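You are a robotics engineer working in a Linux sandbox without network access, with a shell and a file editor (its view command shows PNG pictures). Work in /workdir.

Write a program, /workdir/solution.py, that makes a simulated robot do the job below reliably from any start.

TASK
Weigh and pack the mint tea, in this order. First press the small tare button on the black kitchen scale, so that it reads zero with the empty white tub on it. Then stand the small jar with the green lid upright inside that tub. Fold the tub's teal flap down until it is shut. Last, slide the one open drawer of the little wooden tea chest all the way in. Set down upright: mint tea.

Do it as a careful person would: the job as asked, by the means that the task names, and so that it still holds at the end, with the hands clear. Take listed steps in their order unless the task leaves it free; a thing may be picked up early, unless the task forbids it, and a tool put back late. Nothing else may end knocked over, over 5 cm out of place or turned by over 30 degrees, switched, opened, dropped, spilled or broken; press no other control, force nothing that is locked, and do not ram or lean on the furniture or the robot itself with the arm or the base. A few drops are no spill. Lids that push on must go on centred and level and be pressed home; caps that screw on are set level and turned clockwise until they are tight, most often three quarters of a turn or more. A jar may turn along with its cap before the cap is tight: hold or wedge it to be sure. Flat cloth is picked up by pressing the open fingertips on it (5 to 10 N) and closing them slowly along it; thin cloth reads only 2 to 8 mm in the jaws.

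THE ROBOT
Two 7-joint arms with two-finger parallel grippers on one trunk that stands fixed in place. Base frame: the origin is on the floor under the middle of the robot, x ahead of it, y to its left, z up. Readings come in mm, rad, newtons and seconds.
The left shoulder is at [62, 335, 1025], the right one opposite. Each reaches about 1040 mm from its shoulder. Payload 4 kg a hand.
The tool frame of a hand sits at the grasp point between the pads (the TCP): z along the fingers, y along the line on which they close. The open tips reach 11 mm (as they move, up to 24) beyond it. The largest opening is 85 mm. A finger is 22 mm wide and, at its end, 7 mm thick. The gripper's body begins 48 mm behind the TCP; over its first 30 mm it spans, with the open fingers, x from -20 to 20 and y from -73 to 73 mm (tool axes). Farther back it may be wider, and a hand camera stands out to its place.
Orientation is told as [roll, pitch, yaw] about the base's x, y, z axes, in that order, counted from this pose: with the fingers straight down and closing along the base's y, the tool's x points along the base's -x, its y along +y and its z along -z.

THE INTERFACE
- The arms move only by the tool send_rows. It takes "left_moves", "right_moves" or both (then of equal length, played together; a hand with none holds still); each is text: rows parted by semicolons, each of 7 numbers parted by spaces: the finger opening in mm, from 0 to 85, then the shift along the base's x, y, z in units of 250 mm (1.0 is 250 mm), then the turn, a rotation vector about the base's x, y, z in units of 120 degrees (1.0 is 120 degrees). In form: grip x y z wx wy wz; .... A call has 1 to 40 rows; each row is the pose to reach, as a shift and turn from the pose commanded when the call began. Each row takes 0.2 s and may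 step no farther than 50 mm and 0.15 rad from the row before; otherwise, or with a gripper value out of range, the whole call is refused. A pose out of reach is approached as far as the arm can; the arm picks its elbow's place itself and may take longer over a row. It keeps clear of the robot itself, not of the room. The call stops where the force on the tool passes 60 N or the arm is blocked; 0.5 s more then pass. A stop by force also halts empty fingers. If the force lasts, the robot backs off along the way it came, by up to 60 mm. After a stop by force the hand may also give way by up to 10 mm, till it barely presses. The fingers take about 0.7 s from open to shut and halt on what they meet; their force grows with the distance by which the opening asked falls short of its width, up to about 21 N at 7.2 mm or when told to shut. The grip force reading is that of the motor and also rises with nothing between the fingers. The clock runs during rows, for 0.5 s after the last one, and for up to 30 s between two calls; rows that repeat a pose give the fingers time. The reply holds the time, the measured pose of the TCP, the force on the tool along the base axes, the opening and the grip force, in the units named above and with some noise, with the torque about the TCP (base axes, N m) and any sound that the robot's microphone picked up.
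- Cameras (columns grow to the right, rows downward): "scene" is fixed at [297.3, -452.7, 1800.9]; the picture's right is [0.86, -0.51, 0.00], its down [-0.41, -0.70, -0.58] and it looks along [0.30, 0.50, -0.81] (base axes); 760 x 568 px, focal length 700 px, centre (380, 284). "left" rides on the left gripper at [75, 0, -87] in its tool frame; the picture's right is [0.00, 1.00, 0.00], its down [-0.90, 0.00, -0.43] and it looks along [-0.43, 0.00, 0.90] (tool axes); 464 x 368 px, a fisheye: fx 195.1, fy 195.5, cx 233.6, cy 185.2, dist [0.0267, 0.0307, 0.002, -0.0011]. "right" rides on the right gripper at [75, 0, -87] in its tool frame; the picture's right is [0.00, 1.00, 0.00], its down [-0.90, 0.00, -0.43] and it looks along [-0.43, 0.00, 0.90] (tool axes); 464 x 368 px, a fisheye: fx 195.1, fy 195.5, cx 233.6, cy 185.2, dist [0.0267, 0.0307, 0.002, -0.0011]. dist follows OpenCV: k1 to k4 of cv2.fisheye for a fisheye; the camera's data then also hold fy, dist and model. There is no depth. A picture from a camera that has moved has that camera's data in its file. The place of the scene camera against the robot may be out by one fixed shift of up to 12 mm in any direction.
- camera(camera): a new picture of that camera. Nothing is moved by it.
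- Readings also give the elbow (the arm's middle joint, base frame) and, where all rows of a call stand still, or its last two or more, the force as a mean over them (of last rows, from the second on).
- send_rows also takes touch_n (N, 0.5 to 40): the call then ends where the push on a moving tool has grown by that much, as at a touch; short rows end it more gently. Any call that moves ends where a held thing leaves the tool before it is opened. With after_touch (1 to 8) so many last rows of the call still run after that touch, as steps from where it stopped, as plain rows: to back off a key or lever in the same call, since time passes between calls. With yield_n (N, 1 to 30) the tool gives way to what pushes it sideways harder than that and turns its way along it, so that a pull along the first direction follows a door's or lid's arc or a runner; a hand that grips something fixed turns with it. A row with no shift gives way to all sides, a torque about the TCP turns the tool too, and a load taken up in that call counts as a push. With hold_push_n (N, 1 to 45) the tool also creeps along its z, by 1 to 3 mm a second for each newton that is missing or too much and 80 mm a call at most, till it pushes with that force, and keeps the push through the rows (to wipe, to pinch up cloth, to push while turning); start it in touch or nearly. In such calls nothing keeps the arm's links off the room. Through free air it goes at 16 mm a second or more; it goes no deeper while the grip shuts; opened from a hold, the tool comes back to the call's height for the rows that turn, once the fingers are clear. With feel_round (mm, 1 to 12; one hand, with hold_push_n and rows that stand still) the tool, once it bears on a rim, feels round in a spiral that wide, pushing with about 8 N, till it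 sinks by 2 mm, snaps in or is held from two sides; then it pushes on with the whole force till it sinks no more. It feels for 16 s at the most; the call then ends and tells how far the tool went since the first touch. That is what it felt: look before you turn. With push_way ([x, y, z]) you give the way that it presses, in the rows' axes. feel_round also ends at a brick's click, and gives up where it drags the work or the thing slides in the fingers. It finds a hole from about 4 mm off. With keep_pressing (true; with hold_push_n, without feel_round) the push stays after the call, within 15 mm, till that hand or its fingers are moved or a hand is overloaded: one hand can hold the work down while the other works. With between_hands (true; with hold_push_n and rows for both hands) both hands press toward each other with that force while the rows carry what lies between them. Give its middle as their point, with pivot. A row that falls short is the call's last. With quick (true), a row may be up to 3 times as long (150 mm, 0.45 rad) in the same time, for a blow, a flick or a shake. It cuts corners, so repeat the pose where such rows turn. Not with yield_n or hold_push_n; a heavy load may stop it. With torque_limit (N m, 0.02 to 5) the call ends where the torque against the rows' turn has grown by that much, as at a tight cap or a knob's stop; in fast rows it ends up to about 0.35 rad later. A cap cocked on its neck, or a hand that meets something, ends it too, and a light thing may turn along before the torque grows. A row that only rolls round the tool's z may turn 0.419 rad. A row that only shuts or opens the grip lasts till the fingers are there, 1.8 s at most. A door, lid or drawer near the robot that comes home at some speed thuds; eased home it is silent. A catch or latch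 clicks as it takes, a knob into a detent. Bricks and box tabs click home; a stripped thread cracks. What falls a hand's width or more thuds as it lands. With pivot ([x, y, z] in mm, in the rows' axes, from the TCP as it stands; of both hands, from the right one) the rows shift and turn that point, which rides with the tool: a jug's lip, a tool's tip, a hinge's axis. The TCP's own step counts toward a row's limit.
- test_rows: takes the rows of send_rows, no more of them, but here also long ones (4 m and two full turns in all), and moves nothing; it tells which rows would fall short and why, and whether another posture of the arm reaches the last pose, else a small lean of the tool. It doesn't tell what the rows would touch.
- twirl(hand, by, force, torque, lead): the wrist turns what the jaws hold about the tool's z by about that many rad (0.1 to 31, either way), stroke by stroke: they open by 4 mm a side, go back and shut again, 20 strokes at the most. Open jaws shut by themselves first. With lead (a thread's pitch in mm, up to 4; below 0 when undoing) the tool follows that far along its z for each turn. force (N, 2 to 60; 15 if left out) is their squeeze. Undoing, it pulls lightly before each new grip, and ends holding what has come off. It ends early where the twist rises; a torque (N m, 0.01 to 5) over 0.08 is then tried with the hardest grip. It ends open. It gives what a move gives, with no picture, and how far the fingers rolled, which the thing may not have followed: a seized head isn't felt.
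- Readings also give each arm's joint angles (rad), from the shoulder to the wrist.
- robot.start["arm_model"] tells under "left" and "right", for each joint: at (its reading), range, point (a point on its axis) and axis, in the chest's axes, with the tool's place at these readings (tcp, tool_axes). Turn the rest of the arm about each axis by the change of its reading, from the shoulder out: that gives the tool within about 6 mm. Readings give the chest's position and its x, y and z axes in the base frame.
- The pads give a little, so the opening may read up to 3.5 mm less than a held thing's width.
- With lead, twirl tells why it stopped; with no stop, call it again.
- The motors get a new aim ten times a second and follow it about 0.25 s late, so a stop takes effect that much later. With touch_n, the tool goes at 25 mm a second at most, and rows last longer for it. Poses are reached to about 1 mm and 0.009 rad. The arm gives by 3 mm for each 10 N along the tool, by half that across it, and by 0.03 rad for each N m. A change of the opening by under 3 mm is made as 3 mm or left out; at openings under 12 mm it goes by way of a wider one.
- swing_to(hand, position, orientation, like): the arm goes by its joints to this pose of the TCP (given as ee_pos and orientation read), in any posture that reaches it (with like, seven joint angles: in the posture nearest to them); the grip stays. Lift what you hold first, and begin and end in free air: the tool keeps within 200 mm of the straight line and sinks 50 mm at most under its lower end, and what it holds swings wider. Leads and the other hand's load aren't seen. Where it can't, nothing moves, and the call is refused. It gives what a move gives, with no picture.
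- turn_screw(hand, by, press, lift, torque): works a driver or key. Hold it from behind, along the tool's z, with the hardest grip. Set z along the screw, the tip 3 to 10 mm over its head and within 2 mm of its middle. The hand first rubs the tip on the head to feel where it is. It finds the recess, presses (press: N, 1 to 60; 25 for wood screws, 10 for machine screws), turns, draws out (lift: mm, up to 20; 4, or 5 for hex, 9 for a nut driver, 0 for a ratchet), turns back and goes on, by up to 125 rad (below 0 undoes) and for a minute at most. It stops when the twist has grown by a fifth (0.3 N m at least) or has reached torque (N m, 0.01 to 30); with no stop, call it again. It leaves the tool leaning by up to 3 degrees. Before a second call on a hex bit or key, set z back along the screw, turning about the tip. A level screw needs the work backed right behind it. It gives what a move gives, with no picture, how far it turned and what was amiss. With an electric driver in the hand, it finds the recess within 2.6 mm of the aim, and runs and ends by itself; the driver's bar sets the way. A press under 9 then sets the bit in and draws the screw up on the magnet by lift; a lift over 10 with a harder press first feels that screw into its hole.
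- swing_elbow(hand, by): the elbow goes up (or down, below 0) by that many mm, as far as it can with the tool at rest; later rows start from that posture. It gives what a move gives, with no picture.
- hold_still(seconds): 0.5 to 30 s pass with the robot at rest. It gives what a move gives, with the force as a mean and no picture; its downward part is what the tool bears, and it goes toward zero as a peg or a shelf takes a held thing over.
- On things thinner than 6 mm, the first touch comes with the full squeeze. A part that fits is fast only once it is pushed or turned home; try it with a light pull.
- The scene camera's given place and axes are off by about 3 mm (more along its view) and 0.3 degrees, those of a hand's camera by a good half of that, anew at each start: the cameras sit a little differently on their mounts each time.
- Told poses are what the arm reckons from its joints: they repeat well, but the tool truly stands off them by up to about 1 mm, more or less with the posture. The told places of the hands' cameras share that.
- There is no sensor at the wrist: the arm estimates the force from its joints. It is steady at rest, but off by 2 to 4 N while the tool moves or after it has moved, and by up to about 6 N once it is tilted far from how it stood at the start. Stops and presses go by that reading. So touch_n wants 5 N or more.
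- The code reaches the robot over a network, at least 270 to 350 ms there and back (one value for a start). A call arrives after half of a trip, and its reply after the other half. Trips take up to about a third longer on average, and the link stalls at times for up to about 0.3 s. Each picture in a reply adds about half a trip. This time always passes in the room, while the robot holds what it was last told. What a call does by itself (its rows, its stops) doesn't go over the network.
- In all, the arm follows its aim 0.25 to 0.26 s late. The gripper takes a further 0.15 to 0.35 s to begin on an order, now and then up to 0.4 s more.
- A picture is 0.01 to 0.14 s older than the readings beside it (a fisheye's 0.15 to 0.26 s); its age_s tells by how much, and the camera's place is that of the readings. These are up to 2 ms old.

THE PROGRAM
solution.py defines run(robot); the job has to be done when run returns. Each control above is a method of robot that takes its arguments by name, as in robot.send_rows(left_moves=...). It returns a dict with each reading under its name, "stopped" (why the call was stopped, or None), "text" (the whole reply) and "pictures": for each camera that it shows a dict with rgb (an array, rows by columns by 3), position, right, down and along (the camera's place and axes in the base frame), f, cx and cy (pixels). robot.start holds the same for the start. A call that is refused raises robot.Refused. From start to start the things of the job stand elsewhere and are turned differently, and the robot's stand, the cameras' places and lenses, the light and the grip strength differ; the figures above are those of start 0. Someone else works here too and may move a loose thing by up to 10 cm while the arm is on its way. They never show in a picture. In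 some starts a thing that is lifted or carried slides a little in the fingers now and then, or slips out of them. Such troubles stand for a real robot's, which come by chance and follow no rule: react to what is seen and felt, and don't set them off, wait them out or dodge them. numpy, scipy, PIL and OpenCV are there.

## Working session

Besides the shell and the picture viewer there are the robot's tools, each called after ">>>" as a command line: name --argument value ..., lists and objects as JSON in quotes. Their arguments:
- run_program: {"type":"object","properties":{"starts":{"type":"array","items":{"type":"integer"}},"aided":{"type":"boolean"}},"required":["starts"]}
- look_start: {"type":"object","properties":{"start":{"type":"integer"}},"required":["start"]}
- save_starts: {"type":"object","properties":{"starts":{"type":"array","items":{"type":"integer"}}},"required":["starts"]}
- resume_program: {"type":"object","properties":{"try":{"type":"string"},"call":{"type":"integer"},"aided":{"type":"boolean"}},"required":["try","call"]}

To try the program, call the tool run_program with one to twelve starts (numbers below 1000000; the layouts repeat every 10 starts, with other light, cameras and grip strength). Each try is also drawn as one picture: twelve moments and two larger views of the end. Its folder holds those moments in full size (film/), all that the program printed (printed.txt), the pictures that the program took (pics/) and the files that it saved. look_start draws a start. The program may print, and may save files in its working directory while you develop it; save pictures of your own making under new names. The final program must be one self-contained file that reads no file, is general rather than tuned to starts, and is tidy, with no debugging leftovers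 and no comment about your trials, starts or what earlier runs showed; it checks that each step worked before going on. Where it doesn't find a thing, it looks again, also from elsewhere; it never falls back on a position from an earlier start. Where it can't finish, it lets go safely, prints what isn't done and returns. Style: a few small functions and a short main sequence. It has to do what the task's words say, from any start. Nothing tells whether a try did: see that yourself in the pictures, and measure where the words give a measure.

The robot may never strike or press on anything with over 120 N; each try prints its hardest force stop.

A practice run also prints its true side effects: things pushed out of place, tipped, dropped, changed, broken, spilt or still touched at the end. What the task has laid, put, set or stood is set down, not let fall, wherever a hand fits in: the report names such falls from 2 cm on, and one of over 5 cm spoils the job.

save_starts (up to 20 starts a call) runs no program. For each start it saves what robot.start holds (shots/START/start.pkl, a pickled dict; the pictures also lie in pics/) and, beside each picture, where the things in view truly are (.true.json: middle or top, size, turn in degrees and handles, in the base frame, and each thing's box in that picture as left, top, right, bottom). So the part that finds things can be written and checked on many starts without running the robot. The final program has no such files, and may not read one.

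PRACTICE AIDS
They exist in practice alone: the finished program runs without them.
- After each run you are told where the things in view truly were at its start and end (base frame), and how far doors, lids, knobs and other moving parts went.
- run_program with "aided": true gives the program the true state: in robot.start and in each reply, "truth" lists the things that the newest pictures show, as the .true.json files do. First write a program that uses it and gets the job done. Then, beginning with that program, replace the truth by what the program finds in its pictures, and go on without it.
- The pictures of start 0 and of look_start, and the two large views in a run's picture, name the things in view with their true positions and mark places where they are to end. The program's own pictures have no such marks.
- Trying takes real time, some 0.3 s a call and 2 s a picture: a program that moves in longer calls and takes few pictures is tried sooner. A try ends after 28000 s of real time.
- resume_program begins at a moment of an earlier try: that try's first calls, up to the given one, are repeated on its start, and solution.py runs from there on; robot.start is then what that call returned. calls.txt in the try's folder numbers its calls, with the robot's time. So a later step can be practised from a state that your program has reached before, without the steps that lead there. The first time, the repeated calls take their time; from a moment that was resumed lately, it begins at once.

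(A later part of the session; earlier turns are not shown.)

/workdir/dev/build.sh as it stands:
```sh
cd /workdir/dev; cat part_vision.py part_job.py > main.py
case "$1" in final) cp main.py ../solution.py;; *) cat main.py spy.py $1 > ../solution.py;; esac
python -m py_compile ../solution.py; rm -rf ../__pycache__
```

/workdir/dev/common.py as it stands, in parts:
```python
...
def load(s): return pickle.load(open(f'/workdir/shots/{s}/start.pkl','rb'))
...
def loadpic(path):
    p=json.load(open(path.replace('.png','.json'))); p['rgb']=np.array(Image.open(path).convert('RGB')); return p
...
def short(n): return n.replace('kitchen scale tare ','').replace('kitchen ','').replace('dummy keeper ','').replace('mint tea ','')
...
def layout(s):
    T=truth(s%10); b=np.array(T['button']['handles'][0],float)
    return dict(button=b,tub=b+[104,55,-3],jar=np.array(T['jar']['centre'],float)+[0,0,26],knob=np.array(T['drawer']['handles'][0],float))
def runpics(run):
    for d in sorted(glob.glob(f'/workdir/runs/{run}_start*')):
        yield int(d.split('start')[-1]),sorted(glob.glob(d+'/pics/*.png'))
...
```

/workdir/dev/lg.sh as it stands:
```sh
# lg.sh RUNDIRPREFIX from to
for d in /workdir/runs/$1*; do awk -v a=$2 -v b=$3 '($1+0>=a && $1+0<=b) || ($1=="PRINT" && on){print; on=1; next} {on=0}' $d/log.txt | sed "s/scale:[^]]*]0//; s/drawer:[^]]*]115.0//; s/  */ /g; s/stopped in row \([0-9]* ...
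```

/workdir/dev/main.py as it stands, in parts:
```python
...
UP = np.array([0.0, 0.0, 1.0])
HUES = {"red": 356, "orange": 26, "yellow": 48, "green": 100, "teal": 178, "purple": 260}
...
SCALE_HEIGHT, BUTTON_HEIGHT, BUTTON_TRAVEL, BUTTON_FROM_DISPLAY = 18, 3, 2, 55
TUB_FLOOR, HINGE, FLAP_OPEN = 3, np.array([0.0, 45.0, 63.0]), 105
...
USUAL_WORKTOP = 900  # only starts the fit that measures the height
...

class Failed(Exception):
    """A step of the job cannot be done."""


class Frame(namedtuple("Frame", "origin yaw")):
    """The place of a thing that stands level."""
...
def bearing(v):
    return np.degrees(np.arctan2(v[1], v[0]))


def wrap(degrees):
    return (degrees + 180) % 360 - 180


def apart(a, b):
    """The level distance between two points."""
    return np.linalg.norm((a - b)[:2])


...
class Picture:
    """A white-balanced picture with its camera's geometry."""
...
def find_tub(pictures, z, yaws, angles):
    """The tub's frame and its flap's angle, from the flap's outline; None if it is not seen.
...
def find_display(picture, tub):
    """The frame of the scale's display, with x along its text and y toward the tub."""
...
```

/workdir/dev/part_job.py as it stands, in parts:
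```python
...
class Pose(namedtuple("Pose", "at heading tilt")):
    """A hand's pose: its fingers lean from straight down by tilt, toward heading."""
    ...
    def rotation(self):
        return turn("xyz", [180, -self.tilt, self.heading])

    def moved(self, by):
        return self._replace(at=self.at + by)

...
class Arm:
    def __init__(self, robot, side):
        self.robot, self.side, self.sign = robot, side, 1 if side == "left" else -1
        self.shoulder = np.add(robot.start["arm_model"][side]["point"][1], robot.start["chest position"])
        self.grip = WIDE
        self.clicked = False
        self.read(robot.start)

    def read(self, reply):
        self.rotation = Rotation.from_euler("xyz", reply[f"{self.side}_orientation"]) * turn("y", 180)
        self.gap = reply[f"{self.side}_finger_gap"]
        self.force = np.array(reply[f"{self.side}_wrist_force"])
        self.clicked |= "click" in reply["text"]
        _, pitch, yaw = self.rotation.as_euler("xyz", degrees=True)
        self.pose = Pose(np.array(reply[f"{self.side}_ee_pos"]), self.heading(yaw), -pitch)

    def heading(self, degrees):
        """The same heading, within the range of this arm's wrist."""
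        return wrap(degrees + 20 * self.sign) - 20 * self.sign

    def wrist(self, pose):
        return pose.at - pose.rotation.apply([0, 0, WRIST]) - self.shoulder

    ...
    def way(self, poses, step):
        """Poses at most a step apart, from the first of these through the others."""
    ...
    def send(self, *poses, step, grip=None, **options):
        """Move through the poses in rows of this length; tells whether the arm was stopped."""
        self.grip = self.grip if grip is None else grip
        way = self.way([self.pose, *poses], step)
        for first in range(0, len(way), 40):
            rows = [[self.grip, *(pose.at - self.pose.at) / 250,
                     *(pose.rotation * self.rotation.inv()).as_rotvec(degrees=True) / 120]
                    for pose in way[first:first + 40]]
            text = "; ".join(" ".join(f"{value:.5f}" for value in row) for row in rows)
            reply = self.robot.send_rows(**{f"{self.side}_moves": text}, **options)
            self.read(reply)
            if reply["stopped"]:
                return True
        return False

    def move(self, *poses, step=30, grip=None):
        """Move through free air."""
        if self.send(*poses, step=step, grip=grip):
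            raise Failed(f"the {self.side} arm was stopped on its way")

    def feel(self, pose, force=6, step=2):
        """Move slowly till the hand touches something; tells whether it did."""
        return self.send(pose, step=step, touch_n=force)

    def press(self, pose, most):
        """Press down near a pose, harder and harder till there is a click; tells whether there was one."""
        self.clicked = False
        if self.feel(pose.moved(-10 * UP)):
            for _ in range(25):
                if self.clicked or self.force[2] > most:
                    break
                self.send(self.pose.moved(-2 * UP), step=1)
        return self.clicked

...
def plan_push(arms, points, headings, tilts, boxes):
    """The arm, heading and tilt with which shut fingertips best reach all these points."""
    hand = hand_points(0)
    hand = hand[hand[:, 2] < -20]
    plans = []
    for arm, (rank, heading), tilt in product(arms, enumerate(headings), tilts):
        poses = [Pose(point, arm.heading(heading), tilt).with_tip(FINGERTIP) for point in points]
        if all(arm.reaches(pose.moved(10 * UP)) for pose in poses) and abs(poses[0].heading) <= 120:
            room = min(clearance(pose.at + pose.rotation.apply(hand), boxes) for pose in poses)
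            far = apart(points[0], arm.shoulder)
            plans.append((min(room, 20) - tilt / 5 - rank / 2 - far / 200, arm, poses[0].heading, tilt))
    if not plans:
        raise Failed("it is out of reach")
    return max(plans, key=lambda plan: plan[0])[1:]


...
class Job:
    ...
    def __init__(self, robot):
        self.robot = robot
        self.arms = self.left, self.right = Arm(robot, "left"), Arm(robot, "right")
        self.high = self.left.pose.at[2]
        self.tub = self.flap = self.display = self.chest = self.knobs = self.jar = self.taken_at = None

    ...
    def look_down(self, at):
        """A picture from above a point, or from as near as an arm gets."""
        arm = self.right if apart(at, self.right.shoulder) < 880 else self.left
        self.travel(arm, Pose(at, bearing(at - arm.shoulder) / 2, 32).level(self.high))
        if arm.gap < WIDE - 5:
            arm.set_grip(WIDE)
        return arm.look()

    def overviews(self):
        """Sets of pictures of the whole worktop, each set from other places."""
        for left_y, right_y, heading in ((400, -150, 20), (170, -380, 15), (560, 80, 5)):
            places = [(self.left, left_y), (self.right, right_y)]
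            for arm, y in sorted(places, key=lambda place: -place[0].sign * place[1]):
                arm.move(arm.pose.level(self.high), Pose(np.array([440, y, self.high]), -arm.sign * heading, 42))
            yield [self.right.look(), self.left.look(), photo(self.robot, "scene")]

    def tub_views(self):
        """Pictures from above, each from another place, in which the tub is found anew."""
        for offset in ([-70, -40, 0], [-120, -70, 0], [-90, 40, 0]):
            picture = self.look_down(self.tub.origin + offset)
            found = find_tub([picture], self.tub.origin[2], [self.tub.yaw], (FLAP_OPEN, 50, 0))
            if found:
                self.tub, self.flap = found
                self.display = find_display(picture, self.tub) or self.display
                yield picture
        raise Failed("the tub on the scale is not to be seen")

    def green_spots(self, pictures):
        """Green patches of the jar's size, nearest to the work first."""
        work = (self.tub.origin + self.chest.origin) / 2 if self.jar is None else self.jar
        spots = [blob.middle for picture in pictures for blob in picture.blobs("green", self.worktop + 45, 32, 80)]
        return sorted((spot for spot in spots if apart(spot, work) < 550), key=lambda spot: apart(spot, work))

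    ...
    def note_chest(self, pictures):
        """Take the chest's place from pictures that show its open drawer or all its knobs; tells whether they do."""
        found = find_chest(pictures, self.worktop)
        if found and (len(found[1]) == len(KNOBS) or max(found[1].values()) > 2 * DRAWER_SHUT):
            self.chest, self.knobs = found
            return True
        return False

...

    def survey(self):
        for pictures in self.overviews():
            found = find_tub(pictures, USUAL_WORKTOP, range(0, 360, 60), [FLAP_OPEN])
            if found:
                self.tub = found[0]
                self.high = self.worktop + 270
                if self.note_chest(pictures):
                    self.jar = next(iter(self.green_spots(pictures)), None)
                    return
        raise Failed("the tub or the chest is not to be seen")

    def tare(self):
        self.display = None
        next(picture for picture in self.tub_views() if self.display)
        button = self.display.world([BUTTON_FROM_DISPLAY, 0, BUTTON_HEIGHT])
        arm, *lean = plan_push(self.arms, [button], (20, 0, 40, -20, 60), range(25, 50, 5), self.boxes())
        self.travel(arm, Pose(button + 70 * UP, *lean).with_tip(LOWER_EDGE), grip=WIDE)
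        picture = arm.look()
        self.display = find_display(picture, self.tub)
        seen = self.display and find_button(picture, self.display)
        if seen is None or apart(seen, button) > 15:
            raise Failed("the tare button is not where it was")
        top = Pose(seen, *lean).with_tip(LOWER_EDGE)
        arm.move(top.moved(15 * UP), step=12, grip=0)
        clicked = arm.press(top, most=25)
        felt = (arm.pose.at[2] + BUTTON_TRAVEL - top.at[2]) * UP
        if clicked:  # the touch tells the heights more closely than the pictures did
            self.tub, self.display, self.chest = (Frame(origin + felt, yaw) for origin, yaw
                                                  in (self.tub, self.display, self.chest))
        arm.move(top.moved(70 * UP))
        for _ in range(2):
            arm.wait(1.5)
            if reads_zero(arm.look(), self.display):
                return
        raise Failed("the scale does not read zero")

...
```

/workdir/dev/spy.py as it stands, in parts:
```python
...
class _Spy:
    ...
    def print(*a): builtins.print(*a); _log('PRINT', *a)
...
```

View /workdir/view/a.png

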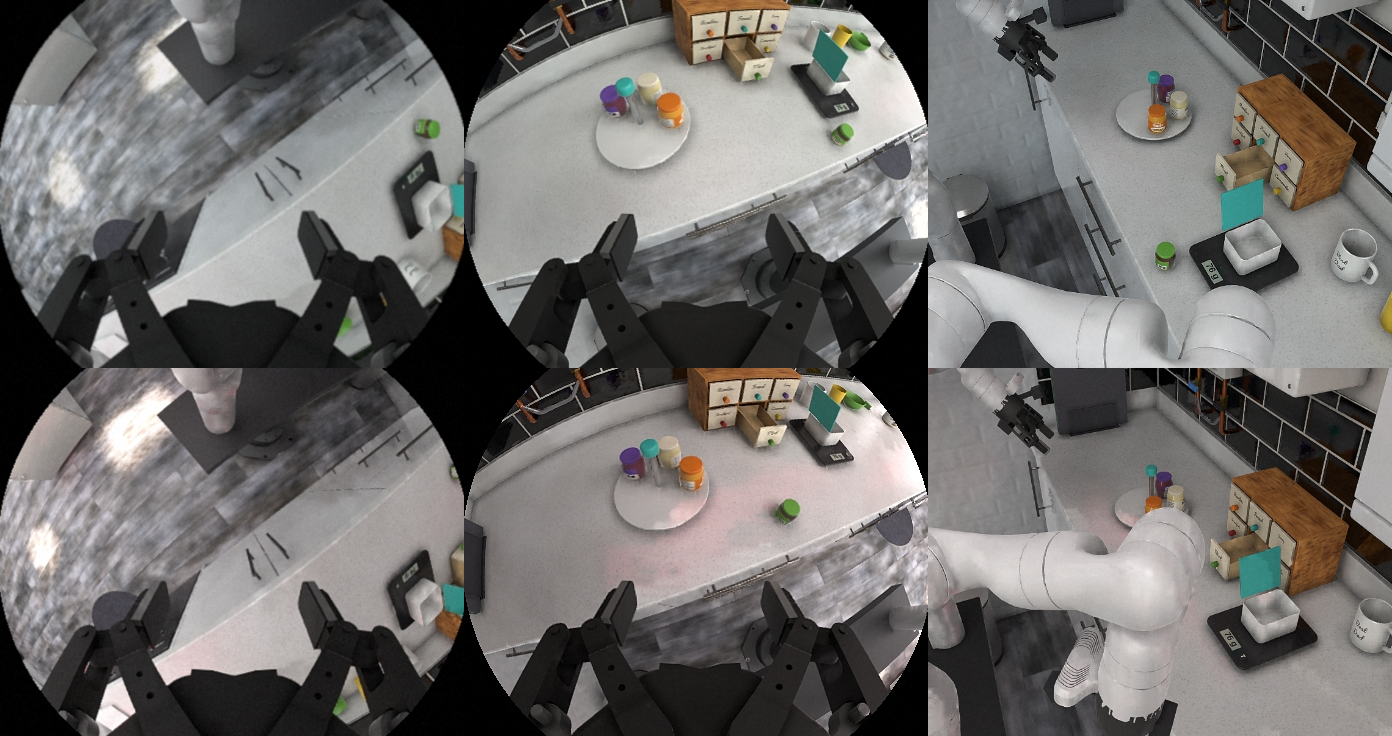

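```bash
cd /workdir/dev; cat > a.py <<'E'
from common import *
np.set_printoptions(precision=2,suppress=True,linewidth=200)
print(load(0)['arm_model']['right']['range'], load(0)['arm_model']['left']['range'])
for s in range(10):
    d=load(s); print(s,d['right_ee_pos'],d['right_joint angles'],d["right joints allow a turn about the tool's z of"] if "right joints allow a turn about the tool's z of" in d else '', '|', d['left_ee_pos'],d['left_joint angles'])
E
python a.py; grep -h "^3 " ../runs/011_start1[56]/log.txt
```

```text
[[-3.05433, 3.05433], [-2.19911, 2.19911], [-3.05433, 3.05433], [0.03491, 2.53073], [-3.05433, 3.05433], [-2.04204, 2.04204], [-3.05433, 3.05433]] [[-3.05433, 3.05433], [-2.19911, 2.19911], [-3.05433, 3.05433], [0.03491, 2.53073], [-3.05433, 3.05433], [-2.04204, 2.04204], [-3.05433, 3.05433]]
0 [336.7, -167.6, 1227.2] [0.51, 0.049, -0.017, 1.227, 0.0, 1.868, 2.615]  | [351.5, 133.9, 1226.9] [0.482, 0.127, -0.133, 1.14, 0.017, 1.876, 2.534]
1 [332.6, -176.1, 1252.4] [0.499, 0.051, -0.012, 1.138, 0.002, 1.953, 2.63]  | [343.2, 153.6, 1227.6] [0.541, 0.079, -0.014, 1.192, 0.002, 1.869, 2.588]
2 [358.9, -111.8, 1227.5] [0.571, 0.171, -0.075, 1.084, 0.014, 1.885, 2.501]  | [301.4, 224.9, 1227.4] [1.222, -0.143, 0.663, 1.377, 0.087, 1.873, 2.602]
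3 [346.4, -146.4, 1227.1] [0.51, 0.096, -0.066, 1.175, 0.007, 1.871, 2.569]  | [353.3, 128.9, 1227.4] [0.539, 0.136, -0.073, 1.129, 0.01, 1.878, 2.534]
4 [321.1, -196.4, 1226.7] [0.733, -0.026, 0.251, 1.304, 0.009, 1.864, 2.662]  | [365.2, 88.4, 1227.6] [0.62, 0.22, -0.068, 1.023, 0.016, 1.897, 2.464]
5 [325.7, -188.4, 1227.2] [0.506, 0.0, 0.021, 1.278, 0.0, 1.866, 2.656]  | [352.8, 131.3, 1227.1] [0.497, 0.133, -0.119, 1.133, 0.017, 1.876, 2.531]
6 [317.1, -203.4, 1227.1] [1.88, -0.197, 1.131, 1.337, 0.19, 1.883, 2.442]  | [358.9, 112.2, 1227.1] [0.552, 0.173, -0.099, 1.084, 0.017, 1.885, 2.498]
7 [347.8, -141.3, 1227.4] [0.517, 0.106, -0.07, 1.161, 0.005, 1.873, 2.559]  | [354.9, 125.6, 1227.6] [0.532, 0.143, -0.089, 1.121, 0.012, 1.878, 2.525]
8 [323.4, -192.3, 1227.1] [0.661, -0.014, 0.18, 1.29, 0.003, 1.864, 2.662]  | [343.4, 154.5, 1227.8] [0.459, 0.08, -0.106, 1.19, 0.01, 1.869, 2.578]
9 [323.8, -192.1, 1227.5] [0.618, -0.012, 0.138, 1.288, 0.002, 1.866, 2.662]  | [353.4, 127.7, 1227.1] [0.363, 0.15, -0.302, 1.119, 0.047, 1.88, 2.494]
3 15.0 move<overviews<survey r [326.4,-487.8,1227.4] h142 t10 F [-0.9,-0.2,1.7] g 85.3 ['right hand out of reach,approached as far as the arm can: row 13 (row 13: joint 6,7 at its end (1 is at the shoulder); short by '] 
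3 15.4 move<overviews<survey r [323.0,-488.6,1226.3] h141 t10 F [-1.5,-3.6,0.4] g 85.3 ['right hand out of reach,approached as far as the arm can: row 14 (row 14: joint 6,7 at its end (1 is at the shoulder); short by '] 
```

```bash
cd /workdir/dev; cat > a.py <<'E'
from common import *
np.set_printoptions(precision=2,suppress=True,linewidth=200)
for s in range(10,20):
    d=load(s); print(s,d['right_ee_pos'],d['right_joint angles'],d['right_orientation'], '|', d['left_ee_pos'],d['left_joint angles'])
print(load(15)['text'])
E
python a.py; head -3 ../runs/011_start15/calls.txt; cat ../runs/011_start15/log.txt | head -3
```

```text
10 [313.0, -208.1, 1227.0] [1.702, -0.164, 1.025, 1.347, 0.148, 1.878, 2.505] [0.0, 0.0, 0.0] | [352.1, 132.3, 1227.3] [0.496, 0.129, -0.119, 1.136, 0.016, 1.876, 2.532]
11 [336.6, -166.3, 1227.2] [0.494, 0.051, -0.038, 1.225, 0.002, 1.868, 2.611] [0.0, 0.002, 0.002] | [352.9, 131.9, 1226.5] [0.555, 0.129, -0.045, 1.138, 0.007, 1.876, 2.541]
12 [369.5, -71.2, 1227.4] [0.695, 0.257, 0.003, 0.974, -0.002, 1.909, 2.452] [0.002, 0.0, 0.001] | [309.8, 213.8, 1227.2] [0.819, -0.075, 0.344, 1.344, 0.026, 1.868, 2.674]
13 [335.1, -171.3, 1227.3] [0.506, 0.04, -0.014, 1.236, 0.0, 1.866, 2.621] [0.0, 0.0, 0.0] | [352.1, 131.4, 1227.1] [0.489, 0.133, -0.133, 1.134, 0.019, 1.876, 2.529]
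14 [310.6, -210.6, 1227.1] [1.611, -0.157, 0.958, 1.353, 0.133, 1.876, 2.524] [0.0, 0.0, 0.002] | [361.9, 103.3, 1226.9] [0.63, 0.19, -0.014, 1.063, 0.003, 1.89, 2.498]
15 [291.7, -592.8, 1227.2] [-0.274, 0.126, 0.71, 1.166, -0.086, 1.88, -2.187] [0.0, 0.0, 0.0] | [361.2, 105.1, 1227.4] [0.442, 0.197, -0.272, 1.061, 0.056, 1.89, 2.45]
16 [285.5, -597.2, 1227.1] [-0.684, 0.115, 0.229, 1.155, -0.026, 1.874, -2.238] [0.0, 0.0, 0.0] | [366.3, 85.8, 1227.2] [0.628, 0.229, -0.061, 1.014, 0.016, 1.901, 2.459]
17 [317.3, -202.1, 1227.5] [1.881, -0.19, 1.138, 1.333, 0.185, 1.883, 2.447] [-0.002, -0.001, -0.002] | [354.7, 125.1, 1247.7] [0.597, 0.161, -0.009, 1.03, 0.002, 1.953, 2.536]
18 [324.8, -189.9, 1227.4] [0.604, -0.007, 0.12, 1.283, 0.0, 1.864, 2.658] [0.0, 0.0, 0.0] | [341.8, 158.1, 1227.4] [0.539, 0.068, -0.005, 1.204, 0.0, 1.866, 2.597]
19 [330.9, -178.8, 1262.3] [0.517, 0.054, 0.014, 1.101, 0.0, 1.988, 2.639] [0.0, 0.0, 0.0] | [348.7, 141.7, 1227.0] [0.469, 0.112, -0.126, 1.159, 0.014, 1.873, 2.55]
time: 0.0
left_ee_pos: [361.2, 105.1, 1227.4]
left_orientation: [0.0, 0.0, 0.0]
left_wrist_force: [0.0, 0.0, 0.0]
left_torque: [0.0, 0.0, 0.0]
left_finger_gap: 85.3
left_finger_force: 0.0
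left_joint angles: [0.442, 0.197, -0.272, 1.061, 0.056, 1.89, 2.45]
left_elbow: [135.8, 299.9, 1438.0]
right_ee_pos: [291.7, -592.8, 1227.2]
right_orientation: [0.0, 0.0, 0.0]
right_wrist_force: [0.0, 0.0, 0.0]
right_torque: [0.0, 0.0, 0.0]
right_finger_gap: 85.3
right_finger_force: 0.0
right_joint angles: [-0.274, 0.126, 0.71, 1.166, -0.086, 1.88, -2.187]
right_elbow: [112.8, -352.0, 1442.0]
chest position: [0.1, 0.0, 1025.0]
chest axes: [[1.0, 0.0, 0.0], [0.0, 1.0, 0.0], [0.0, 0.0, 1.0]]
1 8.7 s send_rows
2 11.5 s send_rows
3 15.0 s send_rows
1 8.7 move<overviews<survey l [423.9,339.8,1227.7] h-53 t34 F [3.0,-2.0,1.5] g 85.3  
2 11.5 move<overviews<survey l [440.2,399.7,1226.9] h-20 t42 F [3.0,-0.9,0.5] g 85.3  
3 15.0 move<overviews<survey r [326.4,-487.8,1227.4] h142 t10 F [-0.9,-0.2,1.7] g 85.3 ['right hand out of reach,approached as far as the arm can: row 13 (row 13: joint 6,7 at its end (1 is at the shoulder); short by '] 
```

View /workdir/runs/011_start15/film.png

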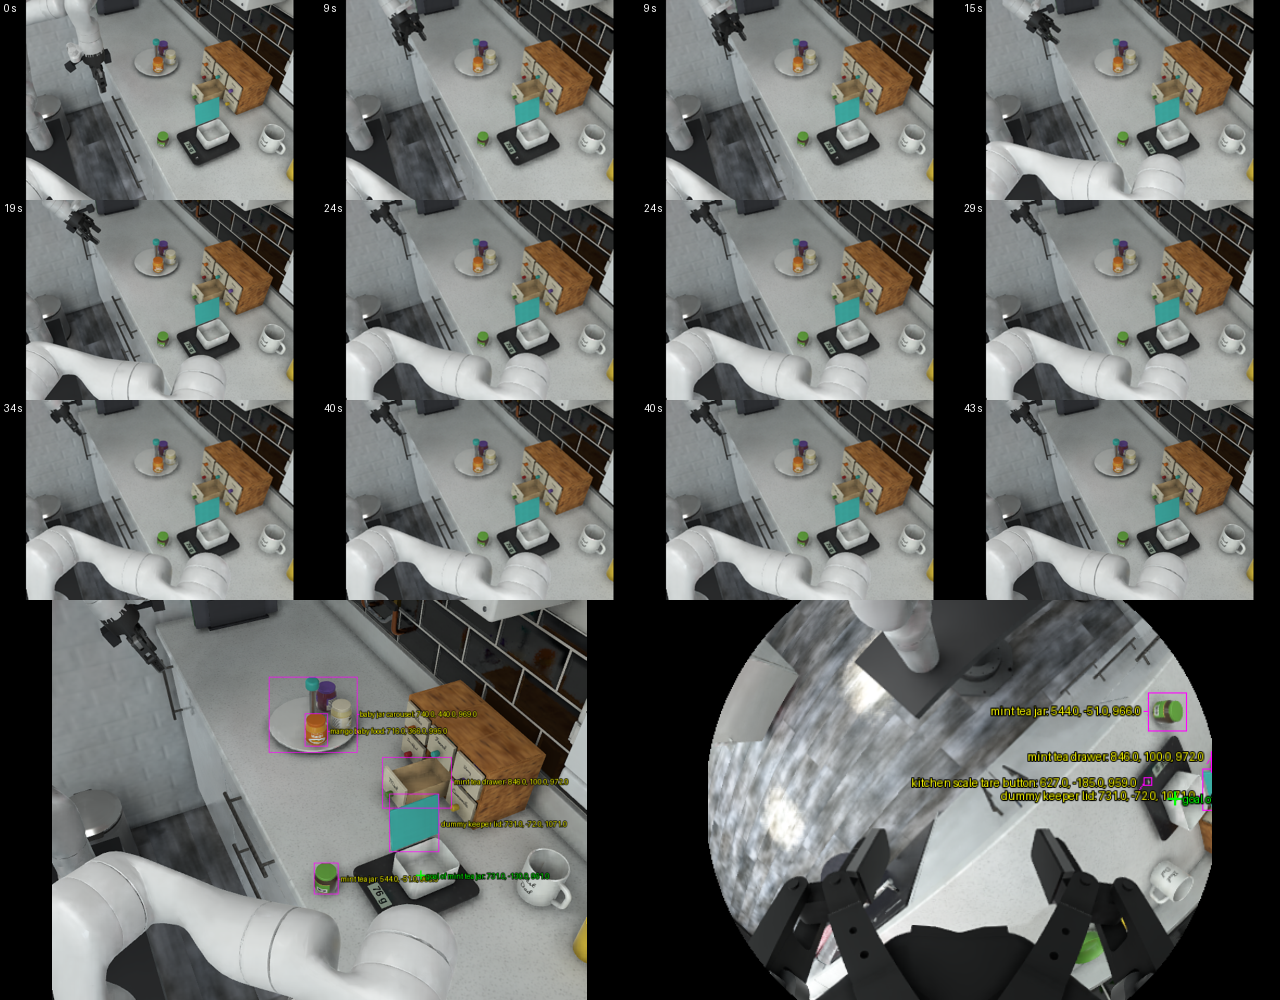

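```bash
cd /workdir/dev; python - <<'E'
s=open('part_job.py').read()
s=s.replace('''        self.clicked = False
        self.read(robot.start)
''','''        self.clicked = False
        # Headings run on without wrapping, from how the wrist is wound, so that no turn meets its stop.
        at, wound = np.array(robot.start[f"{side}_ee_pos"]), np.degrees(robot.start[f"{side}_joint angles"][6])
        self.pose = Pose(at, bearing(at - self.shoulder) - self.sign * wound, 0)
        self.read(robot.start)
''')
s=s.replace('''        self.pose = Pose(np.array(reply[f"{self.side}_ee_pos"]), self.heading(yaw), -pitch)

    def heading(self, degrees):
        """The same heading, within the range of this arm's wrist."""
        return wrap(degrees + 20 * self.sign) - 20 * self.sign
''','''        heading = self.pose.heading + wrap(yaw - self.pose.heading)
        self.pose = Pose(np.array(reply[f"{self.side}_ee_pos"]), heading, -pitch)
''')
s=s.replace('Pose(point, arm.heading(heading), tilt)','Pose(point, wrap(heading), tilt)')
s=s.replace('''        for first in range(0, len(way), 40):
            rows = [[self.grip, *(pose.at - self.pose.at) / 250,
                     *(pose.rotation * self.rotation.inv()).as_rotvec(degrees=True) / 120]
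                    for pose in way[first:first + 40]]
''','''        for part in (way[first:first + 40] for first in range(0, len(way), 40)):
            rows = [[self.grip, *(pose.at - self.pose.at) / 250,
                     *(pose.rotation * self.rotation.inv()).as_rotvec(degrees=True) / 120] for pose in part]
''')
s=s.replace('''            if reply["stopped"]:
                return True''','''            if reply["stopped"] or apart(self.pose.at, part[-1].at) > 20:
                return True''')
s=s.replace('tells whether the arm was stopped."""','tells whether the arm was stopped short."""')
s=s.replace('if self.feel(pose.moved(-10 * UP)):','if self.feel(pose.moved(-20 * UP)):')
s=s.replace('arm.move(top.moved(15 * UP), step=12, grip=0)','arm.move(top.moved(22 * UP), step=12, grip=0)')
s=s.replace('self.high = self.left.pose.at[2]','self.high = max(arm.pose.at[2] for arm in self.arms)')
s=s.replace('''        arm.move(top.moved(70 * UP))
''','''        arm.move(arm.pose.moved(72 * UP))
''')
open('part_job.py','w').write(s)
E
bash build.sh; df -h /workdir | tail -1
```

```text
/dev/vda        252G  1.7G   80G   3% /
```

>>> save_starts --starts '[20,21,22,23,24,25,26,27,28,29,30,31,32,33,34,35,36,37,38,39]'

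```text
shots/20: start.pkl, pics/000_scene.true.json, pics/000_right.true.json, pics/000_left.true.json
shots/21: start.pkl, pics/000_scene.true.json, pics/000_right.true.json, pics/000_left.true.json
shots/22: start.pkl, pics/000_scene.true.json, pics/000_right.true.json, pics/000_left.true.json
shots/23: start.pkl, pics/000_scene.true.json, pics/000_right.true.json, pics/000_left.true.json
shots/24: start.pkl, pics/000_scene.true.json, pics/000_right.true.json, pics/000_left.true.json
shots/25: start.pkl, pics/000_scene.true.json, pics/000_right.true.json, pics/000_left.true.json
shots/26: start.pkl, pics/000_scene.true.json, pics/000_right.true.json, pics/000_left.true.json
shots/27: start.pkl, pics/000_scene.true.json, pics/000_right.true.json, pics/000_left.true.json
shots/28: start.pkl, pics/000_scene.true.json, pics/000_right.true.json, pics/000_left.true.json
shots/29: start.pkl, pics/000_scene.true.json, pics/000_right.true.json, pics/000_left.true.json
shots/30: start.pkl, pics/000_scene.true.json, pics/000_right.true.json, pics/000_left.true.json
shots/31: start.pkl, pics/000_scene.true.json, pics/000_right.true.json, pics/000_left.true.json
shots/32: start.pkl, pics/000_scene.true.json, pics/000_right.true.json, pics/000_left.true.json
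shots/33: start.pkl, pics/000_scene.true.json, pics/000_right.true.json, pics/000_left.true.json
shots/34: start.pkl, pics/000_scene.true.json, pics/000_right.true.json, pics/000_left.true.json
shots/35: start.pkl, pics/000_scene.true.json, pics/000_right.true.json, pics/000_left.true.json
shots/36: start.pkl, pics/000_scene.true.json, pics/000_right.true.json, pics/000_left.true.json
shots/37: start.pkl, pics/000_scene.true.json, pics/000_right.true.json, pics/000_left.true.json
shots/38: start.pkl, pics/000_scene.true.json, pics/000_right.true.json, pics/000_left.true.json
shots/39: start.pkl, pics/000_scene.true.json, pics/000_right.true.json, pics/000_left.true.json
```

```bash
cd /workdir/dev; cat > a.py <<'E'
from common import *
for s in range(20,40):
    d=load(s); print(s,np.round(d['right_ee_pos']),d['right_joint angles'][::2], '|', np.round(d['left_ee_pos']),d['left_joint angles'][::2])
E
python a.py
```

```text
20 [ 321. -196. 1260.] [0.48, 0.01, 0.0, 2.672] | [ 360.  110. 1228.] [0.478, -0.204, 0.038, 2.473]
21 [ 326. -188. 1227.] [0.504, 0.017, 0.0, 2.655] | [ 360.  110. 1227.] [0.508, -0.164, 0.031, 2.482]
22 [ 354. -128. 1228.] [0.552, -0.059, 0.009, 2.534] | [ 313.  209. 1228.] [0.906, 0.422, 0.028, 2.66]
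23 [ 330. -181. 1251.] [0.513, 0.014, 0.0, 2.642] | [ 357.  120. 1227.] [0.492, -0.157, 0.026, 2.501]
24 [ 318. -202. 1227.] [1.73, 1.077, 0.131, 2.522] | [ 364.   93. 1228.] [0.66, 0.002, 0.0, 2.485]
25 [ 340. -161. 1227.] [0.527, -0.014, 0.002, 2.601] | [ 367.   84. 1227.] [0.606, -0.101, 0.024, 2.447]
26 [ 320. -198. 1228.] [1.925, 1.18, 0.183, 2.445] | [ 369.   75. 1255.] [0.735, 0.08, -0.024, 2.473]
27 [ 339. -162. 1227.] [0.532, -0.005, 0.0, 2.604] | [ 343.  154. 1227.] [0.525, -0.031, 0.002, 2.587]
28 [ 322. -194. 1227.] [0.675, 0.195, 0.003, 2.663] | [ 358.  117. 1227.] [0.541, -0.099, 0.017, 2.506]
29 [ 323. -193. 1227.] [0.674, 0.192, 0.003, 2.662] | [ 359.  111. 1227.] [0.552, -0.103, 0.019, 2.494]
30 [ 338. -164. 1226.] [0.529, -0.003, 0.0, 2.609] | [ 365.   90. 1227.] [0.559, -0.15, 0.035, 2.445]
31 [ 341. -158. 1227.] [0.525, -0.021, 0.002, 2.595] | [ 358.  113. 1227.] [0.564, -0.082, 0.014, 2.503]
32 [ 364.  -97. 1227.] [0.571, -0.113, 0.024, 2.466] | [ 318.  201. 1227.] [0.981, 0.487, 0.023, 2.655]
33 [ 314. -207. 1227.] [1.566, 0.951, 0.11, 2.557] | [ 367.   80. 1227.] [0.592, -0.131, 0.033, 2.433]
34 [ 287. -597. 1227.] [-0.531, 0.41, -0.049, -2.217] | [ 368.   81. 1228.] [0.693, 0.024, -0.005, 2.47]
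35 [ 340. -162. 1228.] [0.496, -0.045, 0.002, 2.601] | [ 361.  104. 1227.] [0.588, -0.07, 0.014, 2.489]
36 [ 313. -209. 1260.] [1.709, 1.094, 0.108, 2.569] | [ 362.  103. 1227.] [0.578, -0.089, 0.017, 2.484]
37 [ 346. -147. 1227.] [0.51, -0.065, 0.007, 2.569] | [ 358.  116. 1228.] [0.579, -0.052, 0.009, 2.513]
38 [ 324. -192. 1227.] [0.604, 0.126, 0.0, 2.663] | [ 355.  126. 1227.] [0.543, -0.077, 0.01, 2.527]
39 [ 337. -168. 1227.] [0.492, -0.037, 0.0, 2.613] | [ 344.  152. 1228.] [0.562, 0.007, -0.002, 2.585]
```

>>> run_program --starts '[15,16,17]' --aided true

```text
start 15: the program ran to its end; ended at 195 s after 85 calls; force stops 0; side effects: none; picture: runs/013_start15/film.png
truly, at the start (base frame, mm): kitchen scale tare button middle [627.0, -185.0, 959.0], slid to -0.0 (shut 0.0, open 2.0); mint tea jar middle [544.0, -51.0, 966.0], turned -158.0 degrees; dummy keeper tub top [731.0, -130.0, 961.0], turned 0.0 degrees; dummy keeper lid middle [731.0, -72.0, 1071.0], turned to 105.0 degrees (shut 0.0, open 105.0); mint tea drawer middle [846.0, 100.0, 972.0], slid to 115.0 (shut 0.0, open 115.0)
truly, at the end (base frame, mm): kitchen scale tare button middle [627.0, -185.0, 959.0], slid to -0.0 (shut 0.0, open 2.0); mint tea jar middle [731.0, -129.0, 988.0], turned -80.0 degrees; dummy keeper tub top [731.0, -130.0, 961.0], turned 0.0 degrees; dummy keeper lid middle [731.0, -136.0, 1021.0], turned to -0.0 degrees (shut 0.0, open 105.0); mint tea drawer middle [961.0, 100.0, 972.0], slid to 0.0 (shut 0.0, open 115.0); mango baby food middle [716.0, 366.0, 995.0], turned -18.0 degrees; baby jar carousel middle [740.0, 440.0, 969.0], turned to -0.0 degrees (shut 0.0, open 360.0)
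truly, parts that move: kitchen scale tare button slides from 0 (shut) to 2 (open) mm: -0 at the start, -0 to 1.6 on the way, -0 at the end; dummy keeper lid turns from 0 (shut) to 105 (open) degrees: 105 at the start, -0 to 105 on the way, -0 at the end; mint tea drawer slides from 0 (shut) to 115 (open) mm: 115 at the start, -0 to 115 on the way, 0 at the end; baby jar carousel turns from 0 (shut) to 360 (open) degrees: -0 at the start, -0 to -0 on the way, -0 at the end; berry tea drawer slides from 0 (shut) to 115 (open) mm: 0 at the start, 0 to 0 on the way, 0 at the end; alarm battery flap turns from 0 (shut) to 150 (open) degrees: 0 at the start, 0 to 0 on the way, 0 at the end; camomile tea drawer slides from 0 (shut) to 115 (open) mm: 0 at the start, 0 to 0 on the way, 0 at the end; fennel tea drawer slides from 0 (shut) to 115 (open) mm: 0 at the start, 0 to 0 on the way, 0 at the end
tare: the scale does not read zero
pack_jar: the jar is not between the fingers
All done.

start 16: the program ran to its end; ended at 165 s after 65 calls; force stops 0; side effects: none; picture: runs/013_start16/film.png
truly, at the start (base frame, mm): kitchen scale tare button middle [697.0, -235.0, 959.0], slid to -0.0 (shut 0.0, open 2.0); mint tea jar middle [566.0, 130.0, 966.0], turned 97.0 degrees; dummy keeper lid middle [801.0, -122.0, 1071.0], turned to 105.0 degrees (shut 0.0, open 105.0); mint tea drawer middle [846.0, 50.0, 972.0], slid to 115.0 (shut 0.0, open 115.0)
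truly, at the end (base frame, mm): kitchen scale tare button middle [697.0, -235.0, 959.0], slid to -0.0 (shut 0.0, open 2.0); mint tea jar middle [801.0, -179.0, 988.0], turned 146.0 degrees; dummy keeper tub top [801.0, -179.0, 961.0], turned 0.0 degrees; dummy keeper lid middle [801.0, -185.0, 1021.0], turned to -0.0 degrees (shut 0.0, open 105.0); mint tea drawer middle [961.0, 50.0, 972.0], slid to 0.0 (shut 0.0, open 115.0); mango baby food middle [716.0, 316.0, 995.0], turned -18.0 degrees
truly, parts that move: kitchen scale tare button slides from 0 (shut) to 2 (open) mm: -0 at the start, -0 to 1.1 on the way, -0 at the end; dummy keeper lid turns from 0 (shut) to 105 (open) degrees: 105 at the start, -0 to 105 on the way, -0 at the end; mint tea drawer slides from 0 (shut) to 115 (open) mm: 115 at the start, -0 to 115 on the way, 0 at the end; baby jar carousel turns from 0 (shut) to 360 (open) degrees: -0 at the start, -0 to -0 on the way, -0 at the end; alarm battery flap turns from 0 (shut) to 150 (open) degrees: 0 at the start, 0 to 0 on the way, 0 at the end; berry tea drawer slides from 0 (shut) to 115 (open) mm: 0 at the start, 0 to 0 on the way, 0 at the end; camomile tea drawer slides from 0 (shut) to 115 (open) mm: 0 at the start, 0 to 0 on the way, 0 at the end; fennel tea drawer slides from 0 (shut) to 115 (open) mm: 0 at the start, 0 to 0 on the way, 0 at the end
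All done.

start 17: the program ran to its end; ended at 183 s after 74 calls; force stops 0; side effects: none; picture: runs/013_start17/film.png
truly, at the start (base frame, mm): kitchen scale tare button middle [511.0, -185.0, 959.0], slid to -0.0 (shut 0.0, open 2.0); mint tea jar middle [714.0, 127.0, 966.0], turned -178.0 degrees; dummy keeper tub top [615.0, -130.0, 961.0], turned 0.0 degrees; dummy keeper lid middle [615.0, -72.0, 1071.0], turned to 105.0 degrees (shut 0.0, open 105.0); mint tea drawer middle [846.0, 100.0, 972.0], slid to 115.0 (shut 0.0, open 115.0); dummy keeper tub middle [615.0, -130.0, 988.0], turned 0.0 degrees; kitchen scale middle [597.0, -130.0, 949.0], turned -90.0 degrees
truly, at the end (base frame, mm): kitchen scale tare button middle [511.0, -185.0, 959.0], slid to -0.0 (shut 0.0, open 2.0); dummy keeper lid middle [615.0, -136.0, 1021.0], turned to -0.0 degrees (shut 0.0, open 105.0); mint tea drawer middle [961.0, 100.0, 972.0], slid to 0.0 (shut 0.0, open 115.0); dummy keeper tub middle [615.0, -130.0, 988.0], turned 0.0 degrees; kitchen scale middle [597.0, -130.0, 949.0], turned -90.0 degrees; mango baby food middle [716.0, 366.0, 995.0], turned -18.0 degrees; baby jar carousel middle [740.0, 440.0, 969.0], turned to -0.0 degrees (shut 0.0, open 360.0)
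truly, parts that move: kitchen scale tare button slides from 0 (shut) to 2 (open) mm: -0 at the start, -0 to 1.5 on the way, -0 at the end; dummy keeper lid turns from 0 (shut) to 105 (open) degrees: 105 at the start, -0 to 105 on the way, -0 at the end; mint tea drawer slides from 0 (shut) to 115 (open) mm: 115 at the start, -0 to 115 on the way, 0 at the end; baby jar carousel turns from 0 (shut) to 360 (open) degrees: -0 at the start, -0 to -0 on the way, -0 at the end; fennel tea drawer slides from 0 (shut) to 115 (open) mm: 0 at the start, 0 to 0 on the way, 0 at the end; berry tea drawer slides from 0 (shut) to 115 (open) mm: 0 at the start, 0 to 0 on the way, 0 at the end; rooibos tea drawer slides from 0 (shut) to 115 (open) mm: 0 at the start, 0 to 0 on the way, 0 at the end; camomile tea drawer slides from 0 (shut) to 115 (open) mm: 0 at the start, 0 to 0 on the way, 0 at the end
tare: the scale does not read zero
All done.
```

```bash
cd /workdir; sed -i 's/s\/<pack_jar\/\//s\/<pack_jar\/\/; s\/<<genexpr>\/\/; s\/stopped in row \\([0-9]*\\) ([a-z]* hand): f changed by as much[^]]*\/touch\\1\//' dev/lg.sh; for s in 15 16 17; do grep -E "<tare|PRINT|PIC.* tare" runs/013_start$s/log.txt | grep -E "press|PRINT|PIC.* tare|move<tare" | sed 's/jar:.*//; s/stopped in row \([0-9]*\) ([a-z]* hand): f changed by as much[^]]*/touch\1/' | cut -c1-130; done; bash dev/lg.sh 013_start15 34 50
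```

```text
12 PIC 5 right tare 
13 39.4 move<tare r [627.2,-184.7,996.8] h20 t25 F [0.8,1.7,0.4] g 0.0  
14 42.1 feel<press<tare r [627.1,-184.8,984.8] h20 t25 F [2.2,0.8,0.9] g 0.0 ['heard: click',"touch10] 
15 43.5 move<tare r [625.8,-185.1,1055.9] h20 t25 F [0.7,2.3,0.6] g 0.0  
17 PIC 6 right tare 
19 PIC 7 right tare 
PRINT tare: the scale does not read zero
24 PIC 9 right tare 
25 59.7 move<tare r [629.3,-183.8,1009.0] h20 t25 F [1.5,0.8,-0.9] g 0.0  
26 63.6 feel<press<tare r [629.4,-184.5,984.6] h20 t25 F [-0.1,1.4,3.2] g 0.0 ['heard: click',"touch16] 
27 65.0 move<tare r [629.0,-184.7,1056.3] h20 t25 F [0.7,0.9,0.0] g 0.0  
29 PIC 10 right tare 
PRINT pack_
PRINT All done.
12 PIC 5 right tare 
13 40.2 move<tare r [696.9,-234.7,1008.7] h20 t25 F [0.5,-0.5,0.2] g 0.0  
14 44.2 feel<press<tare r [697.5,-233.9,985.5] h20 t25 F [-0.7,0.4,3.8] g 0.0 ['heard: click',"touch16] 
15 45.7 move<tare r [697.4,-233.7,1056.9] h20 t25 F [-0.8,-1.0,-0.9] g 0.0  
17 PIC 6 right tare 
PRINT All done.
12 PIC 5 right tare 
13 37.2 move<tare r [512.7,-185.1,1017.0] h20 t25 F [1.7,-0.9,-1.4] g 0.0  
14 42.0 feel<press<tare r [513.1,-184.5,984.1] h20 t25 F [1.1,-0.2,0.7] g 0.0 ['heard: click',"touch20] 
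15 43.4 move<tare r [512.5,-185.3,1056.1] h20 t25 F [0.1,-2.4,-1.8] g 0.0  
17 PIC 6 right tare 
19 PIC 7 right tare 
PRINT tare: the scale does not read zero
24 PIC 9 right tare 
25 60.6 move<tare r [511.3,-185.3,1008.2] h20 t25 F [0.6,-0.3,-0.2] g 0.0  
26 64.6 feel<press<tare r [510.8,-184.7,984.3] h20 t25 F [1.9,-0.4,3.7] g 0.0 ['heard: click',"touch16] 
27 66.0 move<tare r [510.4,-184.2,1056.0] h20 t25 F [0.0,-0.3,-1.7] g 0.0  
29 PIC 10 right tare 
PRINT All done.
34 PIC 12 right look_down<see_jar jar:[544,-51,966]0 lid:[731,-72,1071]105.0 tub:[731,-130,988]0
35 80.5 tr<take_jar<into_tub r [546.7,-50.5,1063.3] h0 t30 F [1.6,0.2,2.5] g 68.4 
36 PIC 13 right take_jar<into_tub jar:[544,-51,966]0 lid:[731,-72,1071]105.0 tub:[731,-130,988]0
37 82.3 move<take_jar<into_tub r [546.4,-50.5,1028.2] h-0 t30 F [1.1,1.6,0.8] g 68.4 
38 84.7 feel<take_jar<into_tub r [547.4,-51.1,993.0] h-0 t30 F [0.7,0.8,1.6] g 68.4 
39 PIC 14 right take_jar<into_tub jar:[595,-13,966]0 lid:[731,-72,1071]105.0 tub:[731,-130,988]0
PRINT pack_jar: the jar is not between the fingers
40 88.7 tr<look_down<tub_views r [663.9,-170.6,1197.5] h8 t32 F [-0.4,1.2,0.6] g 68.4 
41 90.3 set_grip<look_down<tub_views r [663.6,-170.1,1197.5] h8 t32 F [1.1,1.6,-1.0] g 85.3 
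42 PIC 15 right look_down<tub_views jar:[595,-13,966]0 lid:[731,-72,1071]105.0 tub:[731,-130,988]0
43 93.2 tr<look_down<see_jar r [546.7,-50.5,1197.7] h15 t32 F [0.9,0.7,0.5] g 85.3 
44 PIC 16 right look_down<see_jar jar:[595,-13,966]0 lid:[731,-72,1071]105.0 tub:[731,-130,988]0
45 98.9 tr<take_jar<into_tub r [596.0,-13.6,1063.5] h0 t30 F [1.2,1.5,1.1] g 68.4 
46 PIC 17 right take_jar<into_tub jar:[595,-13,966]0 lid:[731,-72,1071]105.0 tub:[731,-130,988]0
47 100.7 move<take_jar<into_tub r [597.3,-13.4,1027.5] h-0 t30 F [0.8,0.5,-0.2] g 68.4 
48 103.0 feel<take_jar<into_tub r [597.3,-13.6,993.4] h-0 t30 F [1.4,0.5,1.4] g 68.4 
49 PIC 18 right take_jar<into_tub jar:[595,-13,966]0 lid:[731,-72,1071]105.0 tub:[731,-130,988]0
50 105.3 set_grip<take_jar<into_tub r [597.2,-13.2,994.4] h-0 t30 F [-0.3,0.8,2.5] g 47.3 
```

```bash
cd /workdir/dev; cat > a.py <<'E'
from common import *
import main
from main import *
np.set_printoptions(precision=1,suppress=True,linewidth=200)
old=main.coloured
def new(hsv,colour):
    width = 25 if colour in ("green", "teal", "purple") else 10
    hue=abs(wrap(hsv[...,0]-HUES[colour]))<width
    chroma=hsv[...,1]*hsv[...,2]*hue
    peak=cv2.dilate(chroma*(hsv[...,1]>.33)*(hsv[...,2]>.15),np.ones((5,5)))
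    return (peak>0)&(chroma>.5*peak)
for run in ('008','009','011','013'):
  for s,fs in runpics(run):
    if run=='011' and s in (15,16): continue
    fs=fs[3:]; Y=layout(s); P=[Picture(loadpic(f)) for f in fs[:4]]; out=[]
    for f in (old,new):
        main.coloured=f
        a=find_tub(P[:3],950,[0],[105]); b=find_tub([P[3],P[1],P[0]],950,[0],[105]); c=find_tub(P[::-1],950,[0],[105]); d=find_tub([P[3],P[3]],950,[0],[105])
        out+=[f'{x[0].origin[2]-958:5.1f}' if x else ' None' for x in (a,b,c,d)]+['|']
    print(s,*out, a and a[0].origin-Y['tub'])
E
python a.py | sed 's/np.float64//g; s/array//g'
```

```text
10   1.5   1.9   1.4  -0.4 |   2.9   3.4   2.8  -0.3 | [ 0.4 -1.6  2.9]
11   1.3  -3.2   2.2  -4.2 |   1.6  -2.6   2.2  -5.3 | [2.  4.2 1.6]
12   3.5   3.0   4.3   2.3 |   4.7   3.9   4.5   0.2 | [-1.6  1.   4.7]
13   1.8  -2.2   2.6  -0.7 |   2.2  -1.7   2.5  -2.1 | [-4.3 -0.1  2.2]
13   2.0  -2.5   2.8  -1.0 |   2.3  -2.0   2.7  -2.4 | [-4.3 -0.2  2.3]
14   4.8  -0.5   2.8  -0.9 |   4.8   0.9   3.2  -1.4 | [-0.8 -0.3  4.8]
17   7.8  -0.0   3.9  -1.5 |   7.5   0.6   4.6  -3.1 | [-2.4 -0.4  7.5]
18  -3.2   0.7  -2.7   0.5 |  -3.3   1.0  -3.1  -1.4 | [ 0.2  0.5 -3.3]
19  -6.3   0.3  -5.6  -2.2 |  -6.0   0.1  -6.3  -3.8 | [ 2.9  1.4 -6. ]
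15 -12.3   2.0   1.2   1.6 | -11.5   2.5   1.9   0.7 | [ 11.8   1.8 -11.5]
16  -0.5  -2.3   0.3   0.8 |  -0.0  -1.4   0.3  -1.3 | [ 2.3  0.1 -0. ]
17   7.8   0.1   4.7  -1.4 |   7.6   0.8   5.1  -3.1 | [-2.4 -0.4  7.6]
```

```bash
cd /workdir/dev; python - <<'E'
s=open('part_job.py').read()
old=s[s.index('    def survey(self)'):s.index('    def tare(self)')]
new='''    def survey(self):
        for pictures in self.overviews():
            found = find_tub(pictures, USUAL_WORKTOP, range(0, 360, 60), [FLAP_OPEN])
            if found:
                self.tub, self.high = found[0], found[0].origin[2] + HEADROOM
                above = self.look_down(self.tub.origin + TUB_VIEWS[0])
                found = find_tub([above, *pictures[:2]], self.tub.origin[2], [self.tub.yaw], [FLAP_OPEN])
            if found:
                self.tub, self.high = found[0], found[0].origin[2] + HEADROOM
                if self.note_chest([above, *pictures]):
                    self.jar = next(iter(self.green_spots([above, *pictures])), None)
                    return
        raise Failed("the tub or the chest is not to be seen")

'''
s=s.replace(old,new)
s=s.replace('for offset in ([-70, -40, 0], [-120, -70, 0], [-90, 40, 0]):','for offset in TUB_VIEWS:')
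s=s.replace('''        clicked = arm.press(top, most=25)
        felt = (arm.pose.at[2] + BUTTON_TRAVEL - top.at[2]) * UP
        if clicked:  # the touch tells the heights more closely than the pictures did
            self.tub, self.display, self.chest = (Frame(origin + felt, yaw) for origin, yaw
                                                  in (self.tub, self.display, self.chest))
''','''        if arm.press(top, most=25):  # the touch tells the heights more closely than the pictures did
            felt = (arm.pose.at[2] + BUTTON_TRAVEL - top.at[2]) * UP
            self.tub, self.chest = (Frame(origin + felt, yaw) for origin, yaw in (self.tub, self.chest))
            self.display = find_display(picture, self.tub) or self.display
''')
open('part_job.py','w').write(s)
s=open('part_vision.py').read()
s=s.replace('''

class Failed''','''HEADROOM = 250  # the hands travel this far above the scale
TUB_VIEWS = [-70, -40, 0], [-120, -70, 0], [-90, 40, 0]  # from over where the tub is looked at


class Failed''',1)
open('part_vision.py','w').write(s)
E
bash build.sh; sed -n 25,36p main.py
```

```text
KNOB_FACE, DRAWER_SHUT = 8, 2.5
USUAL_WORKTOP = 900  # only starts the fit that measures the height

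# The robot: the wrist's distance from the TCP and, at most, from the shoulder; openings; and
# the middle and the two edges of the shut fingertips in the tool's frame.
WRIST, REACH = 310, 718
WIDE, READY, LOOSE = 85, 68, 55
FINGERTIP, LOWER_EDGE, UPPER_EDGE = (0, 0, 24), (-11, 0, 24), (9, 0, 24)
HEADROOM = 250  # the hands travel this far above the scale
TUB_VIEWS = [-70, -40, 0], [-120, -70, 0], [-90, 40, 0]  # from over where the tub is looked at
```

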